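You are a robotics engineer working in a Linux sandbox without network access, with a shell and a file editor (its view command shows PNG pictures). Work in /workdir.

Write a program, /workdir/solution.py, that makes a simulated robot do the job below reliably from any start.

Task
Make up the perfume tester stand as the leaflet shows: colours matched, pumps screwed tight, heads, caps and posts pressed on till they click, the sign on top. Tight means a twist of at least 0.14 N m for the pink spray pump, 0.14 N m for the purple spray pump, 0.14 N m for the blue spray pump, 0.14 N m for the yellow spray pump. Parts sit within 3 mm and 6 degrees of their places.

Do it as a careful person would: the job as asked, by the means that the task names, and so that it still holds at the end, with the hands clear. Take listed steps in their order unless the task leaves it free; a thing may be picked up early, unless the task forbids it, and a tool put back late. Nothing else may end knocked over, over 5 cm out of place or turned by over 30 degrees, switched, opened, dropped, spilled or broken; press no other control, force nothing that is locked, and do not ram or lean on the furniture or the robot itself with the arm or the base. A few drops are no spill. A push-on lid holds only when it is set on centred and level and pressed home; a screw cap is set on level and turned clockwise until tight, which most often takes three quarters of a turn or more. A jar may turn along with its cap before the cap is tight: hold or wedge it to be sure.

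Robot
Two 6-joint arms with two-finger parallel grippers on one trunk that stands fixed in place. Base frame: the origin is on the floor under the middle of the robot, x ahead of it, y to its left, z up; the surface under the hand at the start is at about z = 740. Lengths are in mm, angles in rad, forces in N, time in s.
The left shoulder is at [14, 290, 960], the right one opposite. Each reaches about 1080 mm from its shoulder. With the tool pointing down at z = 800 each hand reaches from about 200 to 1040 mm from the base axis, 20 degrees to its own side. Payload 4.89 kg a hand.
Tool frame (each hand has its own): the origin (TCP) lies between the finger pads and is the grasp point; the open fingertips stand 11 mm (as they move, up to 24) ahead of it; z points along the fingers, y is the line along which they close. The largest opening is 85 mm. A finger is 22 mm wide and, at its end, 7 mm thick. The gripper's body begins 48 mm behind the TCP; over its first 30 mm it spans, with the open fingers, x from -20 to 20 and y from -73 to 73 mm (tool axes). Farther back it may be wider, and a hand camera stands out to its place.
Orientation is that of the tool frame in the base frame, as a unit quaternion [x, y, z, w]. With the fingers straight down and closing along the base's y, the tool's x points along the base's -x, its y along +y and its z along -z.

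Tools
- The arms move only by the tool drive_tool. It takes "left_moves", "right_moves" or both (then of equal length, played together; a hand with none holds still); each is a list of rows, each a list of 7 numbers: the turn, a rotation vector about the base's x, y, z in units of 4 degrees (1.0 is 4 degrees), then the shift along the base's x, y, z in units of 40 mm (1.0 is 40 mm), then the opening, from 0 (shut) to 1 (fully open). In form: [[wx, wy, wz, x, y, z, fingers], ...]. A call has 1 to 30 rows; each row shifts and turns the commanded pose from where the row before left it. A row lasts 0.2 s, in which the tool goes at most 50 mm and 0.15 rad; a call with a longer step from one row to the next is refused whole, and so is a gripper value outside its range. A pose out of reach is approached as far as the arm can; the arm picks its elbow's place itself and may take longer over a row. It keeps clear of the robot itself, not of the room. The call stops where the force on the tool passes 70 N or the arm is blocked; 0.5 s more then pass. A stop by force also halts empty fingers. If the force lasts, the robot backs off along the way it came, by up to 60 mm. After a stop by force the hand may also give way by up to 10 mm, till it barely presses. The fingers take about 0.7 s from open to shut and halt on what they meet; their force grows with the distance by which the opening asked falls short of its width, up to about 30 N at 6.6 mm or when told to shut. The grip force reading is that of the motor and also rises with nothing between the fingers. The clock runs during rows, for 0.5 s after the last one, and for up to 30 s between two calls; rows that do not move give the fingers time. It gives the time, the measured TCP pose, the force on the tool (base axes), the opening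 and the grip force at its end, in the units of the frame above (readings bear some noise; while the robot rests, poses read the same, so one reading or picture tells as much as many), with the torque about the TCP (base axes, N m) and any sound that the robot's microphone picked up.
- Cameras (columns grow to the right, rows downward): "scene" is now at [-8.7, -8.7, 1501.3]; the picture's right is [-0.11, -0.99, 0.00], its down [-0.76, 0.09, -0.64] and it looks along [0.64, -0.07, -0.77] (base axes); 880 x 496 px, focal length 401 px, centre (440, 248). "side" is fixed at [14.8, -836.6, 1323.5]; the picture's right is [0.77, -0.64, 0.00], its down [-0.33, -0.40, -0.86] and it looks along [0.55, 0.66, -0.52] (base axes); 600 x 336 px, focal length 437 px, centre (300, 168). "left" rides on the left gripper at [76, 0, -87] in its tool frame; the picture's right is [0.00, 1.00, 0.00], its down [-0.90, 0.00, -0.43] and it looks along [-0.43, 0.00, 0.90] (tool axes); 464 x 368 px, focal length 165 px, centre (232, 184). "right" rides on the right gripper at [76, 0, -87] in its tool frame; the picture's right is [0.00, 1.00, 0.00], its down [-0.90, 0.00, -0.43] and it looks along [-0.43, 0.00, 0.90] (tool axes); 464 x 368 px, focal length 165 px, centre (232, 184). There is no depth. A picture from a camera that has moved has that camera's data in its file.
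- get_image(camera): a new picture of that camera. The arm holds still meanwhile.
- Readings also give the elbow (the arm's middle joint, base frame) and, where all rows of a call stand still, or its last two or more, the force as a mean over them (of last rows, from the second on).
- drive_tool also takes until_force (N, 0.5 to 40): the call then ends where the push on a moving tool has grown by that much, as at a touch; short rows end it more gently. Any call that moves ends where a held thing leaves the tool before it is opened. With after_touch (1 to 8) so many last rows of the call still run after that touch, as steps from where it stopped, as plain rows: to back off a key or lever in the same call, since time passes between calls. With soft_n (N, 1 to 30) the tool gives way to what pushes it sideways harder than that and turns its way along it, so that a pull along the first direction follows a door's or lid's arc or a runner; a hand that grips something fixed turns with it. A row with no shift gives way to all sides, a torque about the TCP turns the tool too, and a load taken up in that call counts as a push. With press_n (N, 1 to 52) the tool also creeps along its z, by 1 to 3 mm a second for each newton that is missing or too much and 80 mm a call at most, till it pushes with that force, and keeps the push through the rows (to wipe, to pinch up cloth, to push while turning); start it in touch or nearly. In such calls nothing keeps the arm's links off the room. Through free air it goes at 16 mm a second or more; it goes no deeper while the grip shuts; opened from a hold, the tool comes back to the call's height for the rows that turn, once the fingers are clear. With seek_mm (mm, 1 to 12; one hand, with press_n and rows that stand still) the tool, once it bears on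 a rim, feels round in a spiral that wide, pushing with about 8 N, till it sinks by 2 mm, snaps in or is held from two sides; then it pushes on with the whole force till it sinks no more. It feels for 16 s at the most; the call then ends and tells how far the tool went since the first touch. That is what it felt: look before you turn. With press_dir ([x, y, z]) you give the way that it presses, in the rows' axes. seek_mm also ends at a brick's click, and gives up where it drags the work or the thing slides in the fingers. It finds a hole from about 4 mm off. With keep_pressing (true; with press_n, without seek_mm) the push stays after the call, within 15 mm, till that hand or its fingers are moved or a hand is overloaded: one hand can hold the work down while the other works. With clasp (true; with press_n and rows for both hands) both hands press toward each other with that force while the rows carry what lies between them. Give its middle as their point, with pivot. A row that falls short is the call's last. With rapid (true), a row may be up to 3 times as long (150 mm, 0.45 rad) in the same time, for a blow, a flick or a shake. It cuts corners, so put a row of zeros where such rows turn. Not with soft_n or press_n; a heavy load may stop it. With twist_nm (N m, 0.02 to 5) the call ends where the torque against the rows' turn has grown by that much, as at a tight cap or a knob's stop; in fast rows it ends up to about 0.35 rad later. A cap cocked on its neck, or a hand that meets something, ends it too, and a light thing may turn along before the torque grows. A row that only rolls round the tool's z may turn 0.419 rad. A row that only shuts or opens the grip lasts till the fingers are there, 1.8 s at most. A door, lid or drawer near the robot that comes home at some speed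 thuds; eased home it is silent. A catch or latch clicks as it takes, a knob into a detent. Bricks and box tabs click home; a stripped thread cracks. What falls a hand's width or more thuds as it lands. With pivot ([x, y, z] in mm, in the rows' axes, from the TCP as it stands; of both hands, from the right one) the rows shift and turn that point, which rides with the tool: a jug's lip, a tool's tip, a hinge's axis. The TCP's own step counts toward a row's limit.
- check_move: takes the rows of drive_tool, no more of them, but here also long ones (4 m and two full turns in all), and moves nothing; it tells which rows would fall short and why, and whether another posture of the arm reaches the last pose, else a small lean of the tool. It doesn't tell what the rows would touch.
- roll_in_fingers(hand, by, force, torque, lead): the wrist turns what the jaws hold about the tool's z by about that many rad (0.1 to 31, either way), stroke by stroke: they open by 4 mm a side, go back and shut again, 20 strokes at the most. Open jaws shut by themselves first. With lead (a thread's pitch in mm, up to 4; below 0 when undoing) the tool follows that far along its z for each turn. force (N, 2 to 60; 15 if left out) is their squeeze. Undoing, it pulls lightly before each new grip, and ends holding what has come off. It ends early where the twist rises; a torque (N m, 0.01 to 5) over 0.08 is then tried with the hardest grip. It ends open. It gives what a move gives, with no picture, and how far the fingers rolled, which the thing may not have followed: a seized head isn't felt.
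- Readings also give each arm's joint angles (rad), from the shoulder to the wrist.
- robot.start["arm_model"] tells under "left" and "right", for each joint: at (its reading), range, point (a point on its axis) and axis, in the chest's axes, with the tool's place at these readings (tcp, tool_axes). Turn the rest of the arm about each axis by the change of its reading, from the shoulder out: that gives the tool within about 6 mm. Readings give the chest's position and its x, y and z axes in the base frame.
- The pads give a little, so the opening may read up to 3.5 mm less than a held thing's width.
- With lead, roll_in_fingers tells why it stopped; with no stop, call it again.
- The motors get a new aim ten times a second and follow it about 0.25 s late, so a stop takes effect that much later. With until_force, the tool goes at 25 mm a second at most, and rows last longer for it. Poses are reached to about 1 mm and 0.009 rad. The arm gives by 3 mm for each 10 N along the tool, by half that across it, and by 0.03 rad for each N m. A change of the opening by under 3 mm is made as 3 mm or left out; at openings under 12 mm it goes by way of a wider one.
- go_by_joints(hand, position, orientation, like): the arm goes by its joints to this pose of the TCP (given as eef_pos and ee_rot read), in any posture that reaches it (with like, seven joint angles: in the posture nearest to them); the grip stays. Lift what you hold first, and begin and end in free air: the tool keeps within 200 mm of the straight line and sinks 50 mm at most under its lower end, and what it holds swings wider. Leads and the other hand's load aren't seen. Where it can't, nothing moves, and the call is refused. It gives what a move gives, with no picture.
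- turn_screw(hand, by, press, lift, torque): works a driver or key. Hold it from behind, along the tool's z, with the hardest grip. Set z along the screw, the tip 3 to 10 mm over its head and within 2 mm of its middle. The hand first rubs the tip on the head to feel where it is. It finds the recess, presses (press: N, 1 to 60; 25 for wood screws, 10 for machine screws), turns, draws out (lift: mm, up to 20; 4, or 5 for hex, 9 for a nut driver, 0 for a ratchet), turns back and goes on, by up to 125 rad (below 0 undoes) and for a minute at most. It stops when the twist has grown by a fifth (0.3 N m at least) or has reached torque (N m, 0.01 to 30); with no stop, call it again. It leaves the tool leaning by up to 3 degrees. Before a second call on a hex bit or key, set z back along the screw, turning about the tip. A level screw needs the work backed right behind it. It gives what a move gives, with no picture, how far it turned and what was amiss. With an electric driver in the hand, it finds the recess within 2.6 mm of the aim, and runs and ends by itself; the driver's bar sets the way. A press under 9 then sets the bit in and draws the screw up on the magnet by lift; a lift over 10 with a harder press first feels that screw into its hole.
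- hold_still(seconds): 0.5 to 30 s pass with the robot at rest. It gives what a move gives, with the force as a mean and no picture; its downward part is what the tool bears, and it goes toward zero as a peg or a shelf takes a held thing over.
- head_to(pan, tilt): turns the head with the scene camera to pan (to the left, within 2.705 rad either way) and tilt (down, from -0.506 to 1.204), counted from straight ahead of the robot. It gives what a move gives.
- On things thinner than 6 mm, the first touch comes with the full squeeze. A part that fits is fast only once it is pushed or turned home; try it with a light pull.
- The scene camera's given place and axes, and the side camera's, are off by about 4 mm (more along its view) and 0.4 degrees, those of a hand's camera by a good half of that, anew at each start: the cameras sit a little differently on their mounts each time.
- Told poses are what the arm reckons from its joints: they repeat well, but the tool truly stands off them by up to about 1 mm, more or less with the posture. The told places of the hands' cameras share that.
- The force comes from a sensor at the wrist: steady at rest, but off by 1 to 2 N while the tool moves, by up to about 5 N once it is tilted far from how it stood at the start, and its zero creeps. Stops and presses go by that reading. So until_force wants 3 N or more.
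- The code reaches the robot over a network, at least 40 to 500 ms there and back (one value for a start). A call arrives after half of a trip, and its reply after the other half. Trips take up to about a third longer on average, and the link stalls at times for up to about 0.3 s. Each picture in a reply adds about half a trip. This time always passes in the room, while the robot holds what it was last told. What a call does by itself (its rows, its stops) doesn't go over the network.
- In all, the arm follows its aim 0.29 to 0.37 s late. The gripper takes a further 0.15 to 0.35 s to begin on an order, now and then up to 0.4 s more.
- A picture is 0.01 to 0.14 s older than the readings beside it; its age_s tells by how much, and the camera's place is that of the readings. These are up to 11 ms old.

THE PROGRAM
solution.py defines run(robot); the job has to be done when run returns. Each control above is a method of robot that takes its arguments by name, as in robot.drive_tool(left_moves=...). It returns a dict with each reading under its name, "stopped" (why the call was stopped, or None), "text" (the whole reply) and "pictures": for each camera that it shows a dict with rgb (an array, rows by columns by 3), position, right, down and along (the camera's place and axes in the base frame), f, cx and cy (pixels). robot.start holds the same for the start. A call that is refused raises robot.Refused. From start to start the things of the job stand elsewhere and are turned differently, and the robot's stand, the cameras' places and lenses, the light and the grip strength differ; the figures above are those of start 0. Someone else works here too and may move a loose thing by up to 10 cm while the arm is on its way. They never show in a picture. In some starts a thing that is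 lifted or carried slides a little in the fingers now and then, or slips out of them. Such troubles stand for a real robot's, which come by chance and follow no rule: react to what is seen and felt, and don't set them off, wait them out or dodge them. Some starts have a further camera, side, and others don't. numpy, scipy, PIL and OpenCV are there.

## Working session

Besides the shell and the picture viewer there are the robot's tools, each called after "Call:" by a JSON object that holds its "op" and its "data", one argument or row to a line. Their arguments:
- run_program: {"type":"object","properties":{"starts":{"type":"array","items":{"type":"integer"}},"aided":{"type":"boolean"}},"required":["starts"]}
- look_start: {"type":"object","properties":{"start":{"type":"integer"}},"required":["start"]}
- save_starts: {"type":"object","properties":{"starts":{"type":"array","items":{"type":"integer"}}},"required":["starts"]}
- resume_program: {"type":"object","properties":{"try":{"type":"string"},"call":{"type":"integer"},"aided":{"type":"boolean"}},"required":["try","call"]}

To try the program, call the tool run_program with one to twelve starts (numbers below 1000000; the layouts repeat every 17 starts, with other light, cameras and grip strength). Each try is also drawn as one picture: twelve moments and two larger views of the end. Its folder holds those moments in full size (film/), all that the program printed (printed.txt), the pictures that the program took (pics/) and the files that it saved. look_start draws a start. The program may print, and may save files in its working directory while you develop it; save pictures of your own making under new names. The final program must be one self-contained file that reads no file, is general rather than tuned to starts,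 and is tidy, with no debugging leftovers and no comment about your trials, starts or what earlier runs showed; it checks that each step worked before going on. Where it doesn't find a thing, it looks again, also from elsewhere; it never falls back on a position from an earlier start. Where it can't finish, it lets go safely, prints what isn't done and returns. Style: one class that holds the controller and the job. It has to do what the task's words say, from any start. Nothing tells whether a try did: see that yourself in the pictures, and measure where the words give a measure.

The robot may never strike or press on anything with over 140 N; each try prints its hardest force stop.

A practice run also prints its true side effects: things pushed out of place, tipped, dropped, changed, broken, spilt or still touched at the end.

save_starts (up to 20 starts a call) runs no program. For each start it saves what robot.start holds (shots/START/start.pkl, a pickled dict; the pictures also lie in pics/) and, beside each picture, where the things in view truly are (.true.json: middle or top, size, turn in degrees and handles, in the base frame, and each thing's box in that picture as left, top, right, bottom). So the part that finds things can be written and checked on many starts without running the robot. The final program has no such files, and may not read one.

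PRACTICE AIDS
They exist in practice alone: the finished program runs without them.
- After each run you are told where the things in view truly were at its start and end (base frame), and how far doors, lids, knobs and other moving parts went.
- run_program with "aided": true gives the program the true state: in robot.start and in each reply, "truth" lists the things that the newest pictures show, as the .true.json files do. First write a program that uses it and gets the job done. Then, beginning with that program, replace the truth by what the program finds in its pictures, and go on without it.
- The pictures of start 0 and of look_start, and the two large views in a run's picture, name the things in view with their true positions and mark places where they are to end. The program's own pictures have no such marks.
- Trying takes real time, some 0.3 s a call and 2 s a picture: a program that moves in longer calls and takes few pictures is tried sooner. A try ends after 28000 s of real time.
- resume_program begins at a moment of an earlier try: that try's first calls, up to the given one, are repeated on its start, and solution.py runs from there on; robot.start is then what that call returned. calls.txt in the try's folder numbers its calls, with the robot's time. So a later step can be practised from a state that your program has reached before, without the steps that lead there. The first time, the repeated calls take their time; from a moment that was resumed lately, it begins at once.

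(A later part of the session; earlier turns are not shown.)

```bash
cd /workdir && sed -n 880,1391p solution.py | head -c 29500
```

```text
        views, hand.opening = [], 0 if hand.held else 85
        for tool in stations:
            tools = pose(np.outer(np.arange(6) * 25, UP)) @ tool
            usable = np.isfinite(self.strain(hand, tools)) & (self.room(tools, self.skin_of(hand)) > 25)
            if usable.any():
                self.travel(hand, tools[usable][0])
                views.append(self.look(hand))
        return views

    def survey(self, shift=(0, 0, 0)):
        """Pictures of the whole table."""
        views = []
        for hand, lanes in zip(self.hands, ((400, 80), (-560, -250))):
            places = [(x, lanes[0], 990) for x in (500, 680, 860)] + [(x, lanes[1], 990) for x in (860, 680, 500)]
            views += self.sweep(hand, pose(np.add(places, shift)) @ DOWN)
        return views

    def circle_round(self, place, z):
        """Pictures of a place from all sides."""
        centre = np.clip(place[:2], (400, -680), (920, 600))
        stations = pose((*centre, z)) @ spun(np.radians([-135, -45, 45, 135])) @ pose((-90, 0, 0)) @ DOWN
        return self.sweep(self.hands[int(place[1] < -50)], stations)

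    def calibrate(self, hand):
        """Finds how the camera truly sits on the hand, and the hand's error in height, from views of the stand."""
        stand, (x, y) = self.stand, self.stand.frame[:2, 3]
        bearing = np.arctan2(y - 420 * hand.side, x - 60) + 0.2 * hand.side
        sides = (-135, 0, 20), (-45, 0, 20), (-45, 35, 80), (45, 35, 80), (45, 0, 20), (135, 0, 20)
        views = self.sweep(hand, [pose((x, y, 950), UP * (bearing + np.radians(yaw))) @ pose((out, 0, 0))
                                  @ pitched(180 + lean) for yaw, lean, out in sides])
        self.compose(views, [stand])
        self.put(stand, climb(matcher(views, stand.shape), stand.shape, stand.frame[None], self.chance, 5)[0])

        def scenes(numbers):
            frame = nudged(stand.frame, numbers[6:9], UP * numbers[9])
            return [(view, stand.shape, inv(view.frame @ pose(numbers[:3], numbers[3:6])) @ frame) for view in views]

        numbers, support = fit_edges(scenes, (4, 4, 6, 0.01, 0.01, 0.01, 4, 4, 2, 0.02), (5, 4, 3, 2, 1.5, 1.5))
        if len(views) < 2 or support < 0.6:
            raise RuntimeError("the stand isn't seen clearly")
        hand.twist, hand.sag = hand.twist @ pose(numbers[:3], numbers[3:6]), hand.sag - numbers[8]
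        hand.aim = nudged(hand.aim, -UP * numbers[8])
        self.put(stand, nudged(stand.frame, numbers[6:9] * (1, 1, 0), UP * numbers[9]))
        return views

    def read_tags(self, views):
        """Gives each colour the pocket with its tag."""
        votes, tags = 0.0, placed(self.stand.frame, np.c_[TAGS, np.full(len(TAGS), 30)])
        for view in views:
            pixels, inside = lookup(view, placed(inv(view.frame), tags))
            votes += np.array([view.maps[colour][pixels] * inside for colour in COLOURS], float)
        order = max(itertools.permutations(range(len(TAGS))), key=lambda order: np.trace(votes[:, order]))
        self.pockets = {colour: POCKETS[index] for colour, index in zip(COLOURS, order)}

    def get_bearings(self, shift):
        """Finds the stand, checks the cameras against it, and finds all else."""
        for thing in self.things:
            thing.known, thing.frame = False, None
        for hand in self.hands:
            self.park(hand)
        views = [self.look()]
        self.spot([self.thing("leaflet")], views)
        views += self.survey((shift, shift, 0))
        self.compose(views)
        self.spot([self.stand], views)
        if not self.stand.known:
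            raise RuntimeError("the stand isn't found")
        close = [view for hand in self.hands[::-1] for view in self.calibrate(hand)]
        for view in views + close:
            self.align(view)
        self.read_tags(close)
        self.spot_missing(views + close[::3])

    def locate(self, thing):
        """Looks for a thing that isn't where it was: first around its last place, then over the whole table."""
        for shift in (None, (0, 0, 0), (60, 110, 20))[thing.frame is None:]:
            views = self.survey(shift) if shift else self.circle_round(thing.frame[:3, 3], 960)
            self.spot_missing(views, np.inf if shift else 300)
            if thing is self.stand:
                if thing.known:
                    return
                continue
            if not thing.known:
                thing.upset = True
                if self.on_seat(thing, views):
                    return
                self.spot([thing], views)
            if thing.known and self.examine(thing):
                return
        raise RuntimeError("it isn't found")

    def fit_on_seat(self, part, views, seat):
        """Fits a part that is thought to be on a seat, at whatever height. Gives None if it isn't there."""
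        self.compose(views, [part])
        heights = np.arange(0, SEATING[part.kind].rim + 3, 3)
        starts = [(nudged(seat, UP * height), (0.5, 0.5, 1.5, 0, 0, 0.01), -height / 400) for height in heights]
        starts += [(frame, (1.5, 1.5, 1.5, 0.08, 0.08, 0.01), bonus - 0.08) for frame, _, bonus in starts[1:]]
        fit = self.best_fit(part, views, starts)
        return fit.frame if min(fit.support, fit.merit) > CLEAR + 0.12 else None

    def on_seat(self, part, views):
        """Tells whether a lost part has come to rest on its seat, and notes it if so."""
        if (frame := self.fit_on_seat(part, views, self.seat_of(part))) is not None:
            part.frame, part.known, part.mounted, part.upset = frame, True, True, False
        return part.mounted

    def examine(self, part):
        """Finds from close by how a part rests, which may be askew. Tells whether it is truly there."""
        shape, middle = part.shape, placed(part.frame, part.shape.middle)[0]
        views = self.circle_round(middle, middle[2] + 125)
        self.compose(views, [part])
        match, frames = matcher(views, shape), [part.frame]
        for rest in spins(24) @ self.rests(part, True)[:, None]:
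            rest = nudged(rest, (middle - placed(rest, shape.middle)[:, 0]) * (1, 1, 0))
            frames.append(climb(match, shape, self.upheld(part, rest), self.chance, 4)[0])
        frames += [pose(place) @ spun(np.pi) @ pose(-place) @ frame for frame in frames if abs(frame[2, 2]) < 0.5
                   for place in placed(frame, shape.middle)]
        fit = self.best_fit(part, views, [(frame, spread, bonus + 0.04 * (frame[2, 2] > 0.9)) for frame in frames
                                          for spread, bonus in ((FLAT, 0), ((3, 3, 3, 0.15, 0.15, 0.1), -0.08))])
        part.frame, part.known = fit.frame, min(fit.support, fit.merit) > CLEAR
        return part.known

    # ------------------------------------------------------------ grasping

    def best_tool(self, tools, opening, without, hands):
        """For each hand, the least cost among the poses, for reach and for room on the way in, and its number."""
        shape, costs = gripper(round(opening)), np.full((len(hands), len(tools)), np.inf)
        usable = np.flatnonzero((tools[:, 2, 2] < 0.1) & (abs(tools[:, 2, 1]) < 0.52))
        usable = usable[bottom_of(shape, tools[usable]) > TABLE + 2]
        gaps = np.full(len(usable), np.inf)
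        for back in (0, 20, APPROACH, 70, 100):
            gaps = np.minimum(gaps, self.room(drawn_back(tools[usable], back), shape.skin, without))
            usable, gaps = usable[gaps > 2.5], gaps[gaps > 2.5]
            if not len(usable):
                break
        else:
            both = np.vstack([tools[usable], drawn_back(tools[usable], 100)])
            costs[:, usable] = [self.strain(hand, both, without).reshape(2, -1).max(0) for hand in hands]
            costs[:, usable] += 6 * ramp(gaps, 9, 2.5) + 2 * ramp(gaps, 22, 9) + 8 * abs(tools[usable, 2, 1])
        costs += self.daring * self.chance.random(costs.shape)
        return costs.min(1), costs.argmin(1)

    def turned(self, part, frames):
        """The poses together with those that look the same for this part."""
        return (np.reshape(frames, (-1, 1, 4, 4)) @ spins(SYMMETRY.get(part.kind, 24))).reshape(-1, 4, 4)

    def plan(self, errands, direct, least=np.inf):
        """The cheapest way to take a part to its seat or, if not direct, to a spare place; None if none costs less.

        Each errand is a part, all of one kind, and the pose that it is taken from.
        """
        best, goals_of = None, self.seat_of if direct else self.spare_places
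        errands = [(part, frame, self.turned(part, goals_of(part))) for part, frame in errands]
        for hold, (part, frame, goals) in itertools.product(holds_for(errands[0][0].kind), errands):
            if least < hold.cost + 1 + part.tries or direct and not hold.seats:
                continue
            grasps, opening = self.turned(part, frame) @ hold.tool, hold.width + 8
            costs, picks = self.best_tool(grasps, opening, [part], self.hands)
            costs += hold.cost + part.tries + self.daring * self.chance.random()
            costs += [0.7 * hand.parked for hand in self.hands]
            if costs.min() < least:
                costs += self.best_tool(goals @ hold.tool, opening, self.column(part), self.hands)[0]
            if costs.min() < least:
                least, index = costs.min(), costs.argmin()
                best = Record(cost=least, direct=direct, part=part, frame=frame, hand=self.hands[index], hold=hold,
                              grasp=grasps[picks[index]])
        return best

    def spare_places(self, part):
        """Some poses in which a part could rest on the table, clear of all else."""
        rests = self.rests(part, True)[int(part.kind == "pump"):2]
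        frames = (pose(self.chance.uniform((500, -400, 0), (850, 400, 0), (300, 3)))
                  @ spun(self.chance.uniform(0, 2 * np.pi, 300)) @ rests[np.arange(300) % len(rests)])
        gaps = self.cloud([part]).query(placed(frames, part.shape.skin[::10]))[0].min(1)
        return frames[np.argsort(-np.minimum(gaps, 60), kind="stable")[:16]]

    def sight(self, part, hand):
        """Measures a loose part and its neighbours from close by. Tells whether it is still about where it was."""
        view, before = self.look(hand), part.frame
        self.compose([view], [part])
        coloured = climb(matcher([view], part.shape), part.shape, before[None], self.chance, 3.5)[0]
        fit = self.best_fit(part, [view], [(before, FLAT, 0.1), (coloured, FLAT, 0)])
        part.known = fit.support > 0.3 and fit.colour > -0.35 and fit.support + fit.colour > 0.3
        if part.known:
            part.frame = fit.frame
        self.refresh(view)
        for other in self.neighbours(part, 40):
            self.compose([view], [other])
            self.measure(other, [view], FLAT)
        return part.known and norm(part.frame[:3, 3] - before[:3, 3]) < 10

    def fetch(self, plan):
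        """Takes a part as planned, looking twice on the way in, and lifts it."""
        part, hand, hold = plan.part, plan.hand, plan.hold
        hand.opening = hold.width + 8
        self.travel(hand, drawn_back(plan.grasp, 100))
        for legs in ([(90, 10), (30, 5)], [(25, 5), (5, 5), (0, 2)]):
            if not self.sight(part, hand):
                raise RuntimeError("it has moved")
            grasps = part.frame @ spins(SYMMETRY.get(part.kind, 720)) @ hold.tool
            grasp = grasps[np.argmax((grasps[:, :3, :3] * plan.grasp[:3, :3]).sum((1, 2)))]
            if self.room(drawn_back(grasp, np.arange(0, 90, 15)), self.skin_of(hand), [part]).min() < 1.2:
                raise RuntimeError("something is in the way")
            for back, pace in legs:
                if self.drive(hand, drawn_back(grasp, back), pace=pace, rest=1, until_force=5) and back:
                    self.lose(part)
                    raise RuntimeError("the fingers met something")
        self.set_fingers(hand, 0)
        if not -4 < self.width(hand) - hold.width < 1.5:
            self.lose(part)
            raise RuntimeError("the fingers missed it")
        shift, turn = step_between(np.eye(4), inv(self.tool(hand)) @ grasp)
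        hand.load = pose((shift[0], np.median(hand.middles), shift[2]), turn * (0, 1, 0)) @ inv(hold.tool)
        hand.held, hand.origin, part.known = part, self.tool(hand) @ hand.load, False
        hand.grip, hand.goes = self.width(hand), 2 * plan.direct
        self.measure_load(hand, self.look(hand), carried=False)
        hand.middles.append((hand.load @ hold.tool)[1, 3])
        self.drive(hand, nudged(hand.aim, UP * 30), pace=10)

    def measure_load(self, hand, view, carried=True):
        """Finds how the held part sits in the fingers, where it may have slid down. Tells whether that is clear.

        Sideways it lies in the middle between the pads, which gets better known with each part taken.
        """
        part, pivot = hand.held, view.tool @ pose(UP * 15)
        if self.width(hand) < 2:
            raise RuntimeError("it has slipped out")
        level = unit(np.cross(pivot[:3, 1], UP))
        pivot[:3, :3] = np.transpose([level, pivot[:3, 1], np.cross(level, pivot[:3, 1])])
        shifts = (0.3, 0.3, 0.4) if carried else (1, max(1 / len(hand.middles), 0.3), 0.4)
        starts = [(part.frame, (*shifts, 0.003, 0.003, 0.003), 0.06)]
        starts += [(nudged(part.frame, -UP * slide), (0.3, 0.3, 1.5, 0.003, 0.005, 0.003), -slide / 1000)
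                   for slide in range(3, 39 * carried, 3)]
        self.compose([view], [part])
        fit = self.best_fit(part, [view], starts, pivot)
        if fit.support > CLEAR:
            part.frame, hand.load = fit.frame, inv(view.tool) @ fit.frame
        return fit.support > CLEAR or fit.colour > 0.3

    def goal_for(self, hand, goal):
        """The goal, turned as the held part allows so that it is handiest; or None if it can't be reached."""
        goals = self.turned(hand.held, goal)
        (cost,), (index,) = self.best_tool(goals @ inv(hand.load), self.width(hand) + 8, self.column(hand.held), [hand])
        return goals[index] if np.isfinite(cost) else None

    def release(self, hand):
        """Lets go of what the hand holds, and draws back."""
        if hand.held:
            self.put(hand.held, self.tool(hand) @ hand.load)
        hand.held = None
        if not hand.opening:
            self.set_fingers(hand, round(self.width(hand)) + 9)
        self.drive(hand, drawn_back(hand.aim, APPROACH), pace=15, rest=1)

    def set_down(self, hand):
        """Puts the held part down where it is handy to take anew or, failing that, back where it was."""
        part = hand.held
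        goals = [self.goal_for(hand, place) for _ in range(2) for place in self.spare_places(part)]
        goals = [goal for goal in goals if goal is not None][:12] or [hand.origin]
        onward = self.plan([(part, goal) for goal in goals], True)
        goal = onward.frame if onward else goals[0]
        self.travel(hand, nudged(goal, UP * 60) @ inv(hand.load))
        self.measure_load(hand, self.look(hand))
        for height, pace in ((50, 10), (10, 5), (-12, 1.5)):
            if self.drive(hand, nudged(goal, UP * height) @ inv(hand.load), pace=pace, until_force=4):
                break
        self.release(hand)
        part.frame, part.upset = goal, True

    # ------------------------------------------------------------ assembling

    def sight_seat(self, view, part):
        """Measures the stand, and what a part goes on to, from close by. Gives the part's seat."""
        self.compose([view], [self.stand])
        fit = self.best_fit(self.stand, [view], [
            (self.stand.frame @ pose((x, y, 0)), (1.5, 1.5, 0, 0, 0, 0.005), -0.1 * bool(x or y))
            for x, y in ((0, 0), (3, 0), (-3, 0), (0, 3), (0, -3))])
        if fit.support < CLEAR:
            self.stand.known = False
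            raise RuntimeError("the stand isn't where it was")
        self.put(self.stand, fit.frame)
        kinds = {"pump": ["bottle"], "head": ["pump"], "cap": ["pump", "head"]}.get(part.kind, [])
        below, seat = [self.thing(kind, part.colour) for kind in kinds], self.seat_of(part)
        self.compose([view], below)
        change, support = fit_body([view], below, (0.6, 0.6, 0, 0, 0, 0), pose(seat[:3, 3]))
        if below and support < 0.3 and not part.mounted:
            self.lose(below[-1])
            raise RuntimeError(f"the {below[-1].kind} isn't there")
        return change @ seat if support > 0.35 else seat

    def height(self, hand, seat):
        """How high the held part is over a seat."""
        return (self.tool(hand) @ hand.load - seat)[2, 3]

    def lower(self, hand, seat):
        """Lowers the held part toward a seat until it rests on something. Gives its height over the seat."""
        seating, start = SEATING[hand.held.kind], self.height(hand, seat)
        near = seating.rim + 3
        legs = [(start - 4, 4, 4), (near, 4, seating.feel)] if start > near + 8 else [(near, 4, 4)]
        for height, pace, force in legs + [(seating.rest - 4, 1.2, seating.feel)]:
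            if self.drive(hand, nudged(seat, UP * height) @ inv(hand.load), pace=pace, rest=1, until_force=force):
                break
        return self.height(hand, seat)

    def feel_in(self, hand, seat):
        """Lowers the held part into a seat. Where it stops on the rim, it is lifted and tried a little to the side."""
        seating, heights = SEATING[hand.held.kind], []
        shifts = TAPS * seating.spacing + 0.3 * min(self.daring, 1) * self.chance.uniform(-1, 1, 3) * (1, 1, 0)
        for shift in shifts:
            heights.append(self.lower(hand, seat @ pose(shift)))
            if not seating.inside < heights[-1] < seating.rim + 6:
                break
            self.drive(hand, nudged(hand.aim, UP * (seating.rim + 7 - heights[-1])))
        else:
            heights.append(self.lower(hand, seat @ pose(shifts[np.argmin(heights)])))
        if heights[-1] > max(seating.inside, seating.rest + 5):
            raise RuntimeError("it doesn't go in")
        return heights[-1]

    def insert(self, hand, seat):
        """Sets the held part on its seat, pushes it on if it is to click, and lets go."""
        part, seating = hand.held, SEATING[hand.held.kind]
        spin, self.clicked = inv(self.seat_of(part)) @ seat, False
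        hand.goes -= 1
        self.travel(hand, nudged(seat, UP * (seating.gap + 10)) @ inv(hand.load))
        for last in (False, True):
            view = self.look(hand)
            if not self.measure_load(hand, view) or abs(self.width(hand) - hand.grip) > 3:
                raise RuntimeError("it sits askew in the fingers")
            seat = self.sight_seat(view, part) @ spin
            if not last:
                self.drive(hand, nudged(seat, UP * seating.gap) @ inv(hand.load), rest=1)
        height = self.feel_in(hand, seat)
        if seating.push:
            self.push(hand, height + 1, seating.push)
        part.mounted, part.upset = True, False
        part.fast = part.pressed = self.clicked if seating.push else part.kind != "pump"
        self.release(hand)
        part.frame = nudged(self.seat_of(part) @ spin, UP * seating.rest * (not part.fast))

    def push(self, hand, depth, force):
        """Pushes down until it clicks, the force is reached or the depth is used up. Tells whether it clicked."""
        start = hand.aim
        for step in np.arange(3, depth + force / 2.3, 3):
            if self.clicked or self.reading[hand.name + "_ft_force"][2] > force:
                break
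            self.drive(hand, nudged(start, UP * -step), pace=1)
        self.drive(hand, nudged(hand.aim, UP * max(self.tool(hand)[2, 3] - hand.aim[2, 3], 0)))
        return self.clicked

    def proud(self, part):
        """How high a mounted part stands over its seat."""
        return (part.frame - self.seat_of(part))[2, 3]

    def inspect(self, part, hand):
        """Looks at a mounted part and notes its height. Gives its seat, and whether the part is seen there."""
        view = self.look(hand)
        seat = self.sight_seat(view, part)
        if (frame := self.fit_on_seat(part, [view], seat)) is not None:
            part.frame = at_height(self.seat_of(part), frame[2, 3])
        return seat, frame is not None

    def from_above(self, part, tips, opening):
        """Brings a hand over a mounted part. Gives the hand, and its pose with the tips that high over the seat."""
        holds = spins(24) @ pose(UP * (tips + fingertip(opening))) @ DOWN
        frame = at_height(self.seat_of(part), part.frame[2, 3])
        costs, picks = self.best_tool(frame @ holds, opening, self.column(part), self.hands)
        if np.isinf(costs).all():
            raise RuntimeError("there is no room over it")
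        index = np.argmin(costs + [2 * hand.parked for hand in self.hands])
        hand, hold = self.hands[index], holds[picks[index]]
        hand.opening = opening
        self.travel(hand, drawn_back(frame @ hold, APPROACH))
        tool = self.inspect(part, hand)[0] @ hold
        self.drive(hand, drawn_back(tool, APPROACH - 15 + self.proud(part)), pace=10, rest=1)
        return hand, tool

    def press(self, part):
        """Presses a part home with the shut fingertips, which also feel whether it is there and how high it stands.

        One that is down but silent after two full presses is home, too. One that stays high is to be set on anew.
        """
        seating, self.clicked = SEATING[part.kind], False
        hand, tool = self.from_above(part, part.shape.corners[:, 2].max(), 0)
        for back, pace in ((max(self.proud(part), seating.rest) + 5, 5), (-8, 1.2)):
            if self.drive(hand, drawn_back(tool, back), pace=pace, until_force=5):
                break
        if (self.tool(hand) - tool)[2, 3] < -4:
            self.lose(part)
            raise RuntimeError("it isn't on its seat")
        self.push(hand, 8, 50 if seating.push else 15)
        height = (self.tool(hand) - tool)[2, 3]
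        part.frame, part.mounted = nudged(self.seat_of(part), UP * height), height < 4
        part.fast, part.pressed = part.mounted and (self.clicked or part.pressed or not seating.push), part.mounted
        self.drive(hand, drawn_back(tool, APPROACH + height), pace=15, rest=1)

    def screw(self, pump):
        """Turns a pump down until the twist is well over what counts as tight, and checks that it sits low."""
        hand, tool = self.from_above(pump, 4, 42)
        if self.drive(hand, drawn_back(tool, max(self.proud(pump), 0)), pace=4, rest=1, until_force=6):
            raise RuntimeError("the fingers met something")
        self.set_fingers(hand, 0)
        if abs(self.width(hand) - 28.5) > 3:
            self.lose(pump)
            raise RuntimeError("the fingers missed it")
        for _ in range(5):
            self.reading = self.robot.roll_in_fingers(hand=hand.name, by=8, force=30, torque=TWIST, lead=3)
            if tight := "torque asked" in (self.reading["stopped"] or ""):
                pump.frame = self.seat_of(pump)
                break
        hand.aim = self.tool(hand)
        self.set_fingers(hand, 44)
        self.release(hand)
        self.inspect(pump, hand)
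        pump.fast = tight and self.proud(pump) < 3.5

    def finish(self, part, hand):
        """Makes a mounted part fast, unless the hand that is still over it has done so and sees it at home."""
        if not (part.fast and hand and self.inspect(part, hand)[1] and self.proud(part) < 3.5):
            (self.screw if part.kind == "pump" else self.press)(part)
        if not part.fast:
            raise RuntimeError("it isn't fast yet")
        part.frame, part.done = self.seat_of(part), True

    def advance(self, part, plan):
        """Takes a part on from the state that it is in. What else is taken or held is put down out of the way."""
        if not self.stand.known:
            return self.locate(self.stand)
        if plan:
            self.fetch(plan)
        hand = next((hand for hand in self.hands if hand.held), None)
        if hand:
            seat = self.goal_for(hand, self.seat_of(part)) if hand.held is part and hand.goes else None
            if seat is None:
                return self.set_down(hand)
            self.insert(hand, seat)
        elif not part.known:
            return self.locate(part)
        elif not part.mounted:
            raise RuntimeError("there is no way to take it")
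        self.finish(part, hand)

    def choose(self, parts):
        """The part to work on next and, if something is to be taken, the plan for that.

        A part goes straight to its seat or, if that is awkward, by way of a spare place. If it can't be taken at
        all, a neighbour is moved aside.
        """
        begun = list(filter(self.holder, parts)) + [part for part in parts if part.mounted or not part.known]
        if begun or not self.stand.known or any(hand.held for hand in self.hands):
            return (begun + parts)[0], None
        errands = [(part, part.frame) for part in parts]
        if plan := self.plan(errands, True):
            relay = not plan.part.upset and self.plan([(plan.part, plan.frame)], False, plan.cost - 7)
            return plan.part, relay or plan
        if plan := self.plan(errands, False):
            return plan.part, plan
        part = min(parts, key=lambda part: part.tries)
        plans = (self.plan([(other, other.frame)], False) for other in self.neighbours(part, 70))
        return part, next(filter(None, plans), None)

    def recover(self):
        """After a trouble: notes a lost load, and opens and draws back the empty hands."""
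        for hand in self.hands:
            hand.aim = self.tool(hand)
            if hand.held:
                self.drive(hand, rest=3)
            if hand.held and self.width(hand) < 2:
                hand.held.frame = hand.aim @ hand.load
                self.lose(hand.held)
                hand.held = None
            if not (hand.parked or hand.held):
                self.release(hand)

    def attempt(self, name, action, *arguments):
        """Does something, and gets clear again if it goes wrong. Tells whether it went well."""
        try:
            action(*arguments)
            return True
        except (RuntimeError, self.robot.Refused) as trouble:
            print(f"{name}: {trouble}")
        for _ in range(2):
            with contextlib.suppress(RuntimeError, self.robot.Refused):
                self.recover()
                break
        return False

    def undone(self):
        return [part for kind in SEATING for part in self.all_of(kind) if not part.done]

    def due(self):
        """The parts of the leaflet's first unfinished step that are still worth a try."""
        undone = self.undone()
        return [part for part in undone if part.kind == undone[0].kind and part.tries < TRIES]

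    def run(self):
        ready = any(self.attempt("the table", self.get_bearings, shift) for shift in (0, 20, -20))
        while ready and (parts := self.due()):
            self.daring = min(part.tries for part in parts) / 2
            part, plan = self.choose(parts)
            self.attempt(part.name, self.advance, part, plan)
            part.tries += 1
        for hand in self.hands:
            if hand.held:
                self.attempt(hand.held.name, self.set_down, hand)
            self.attempt("the hands", self.park, hand)
        left = ", ".join(part.name for part in self.undone())
        print(f"Not done: {left}" if left else "The stand is made up.")


def run(robot):
    Job(robot).run()
```

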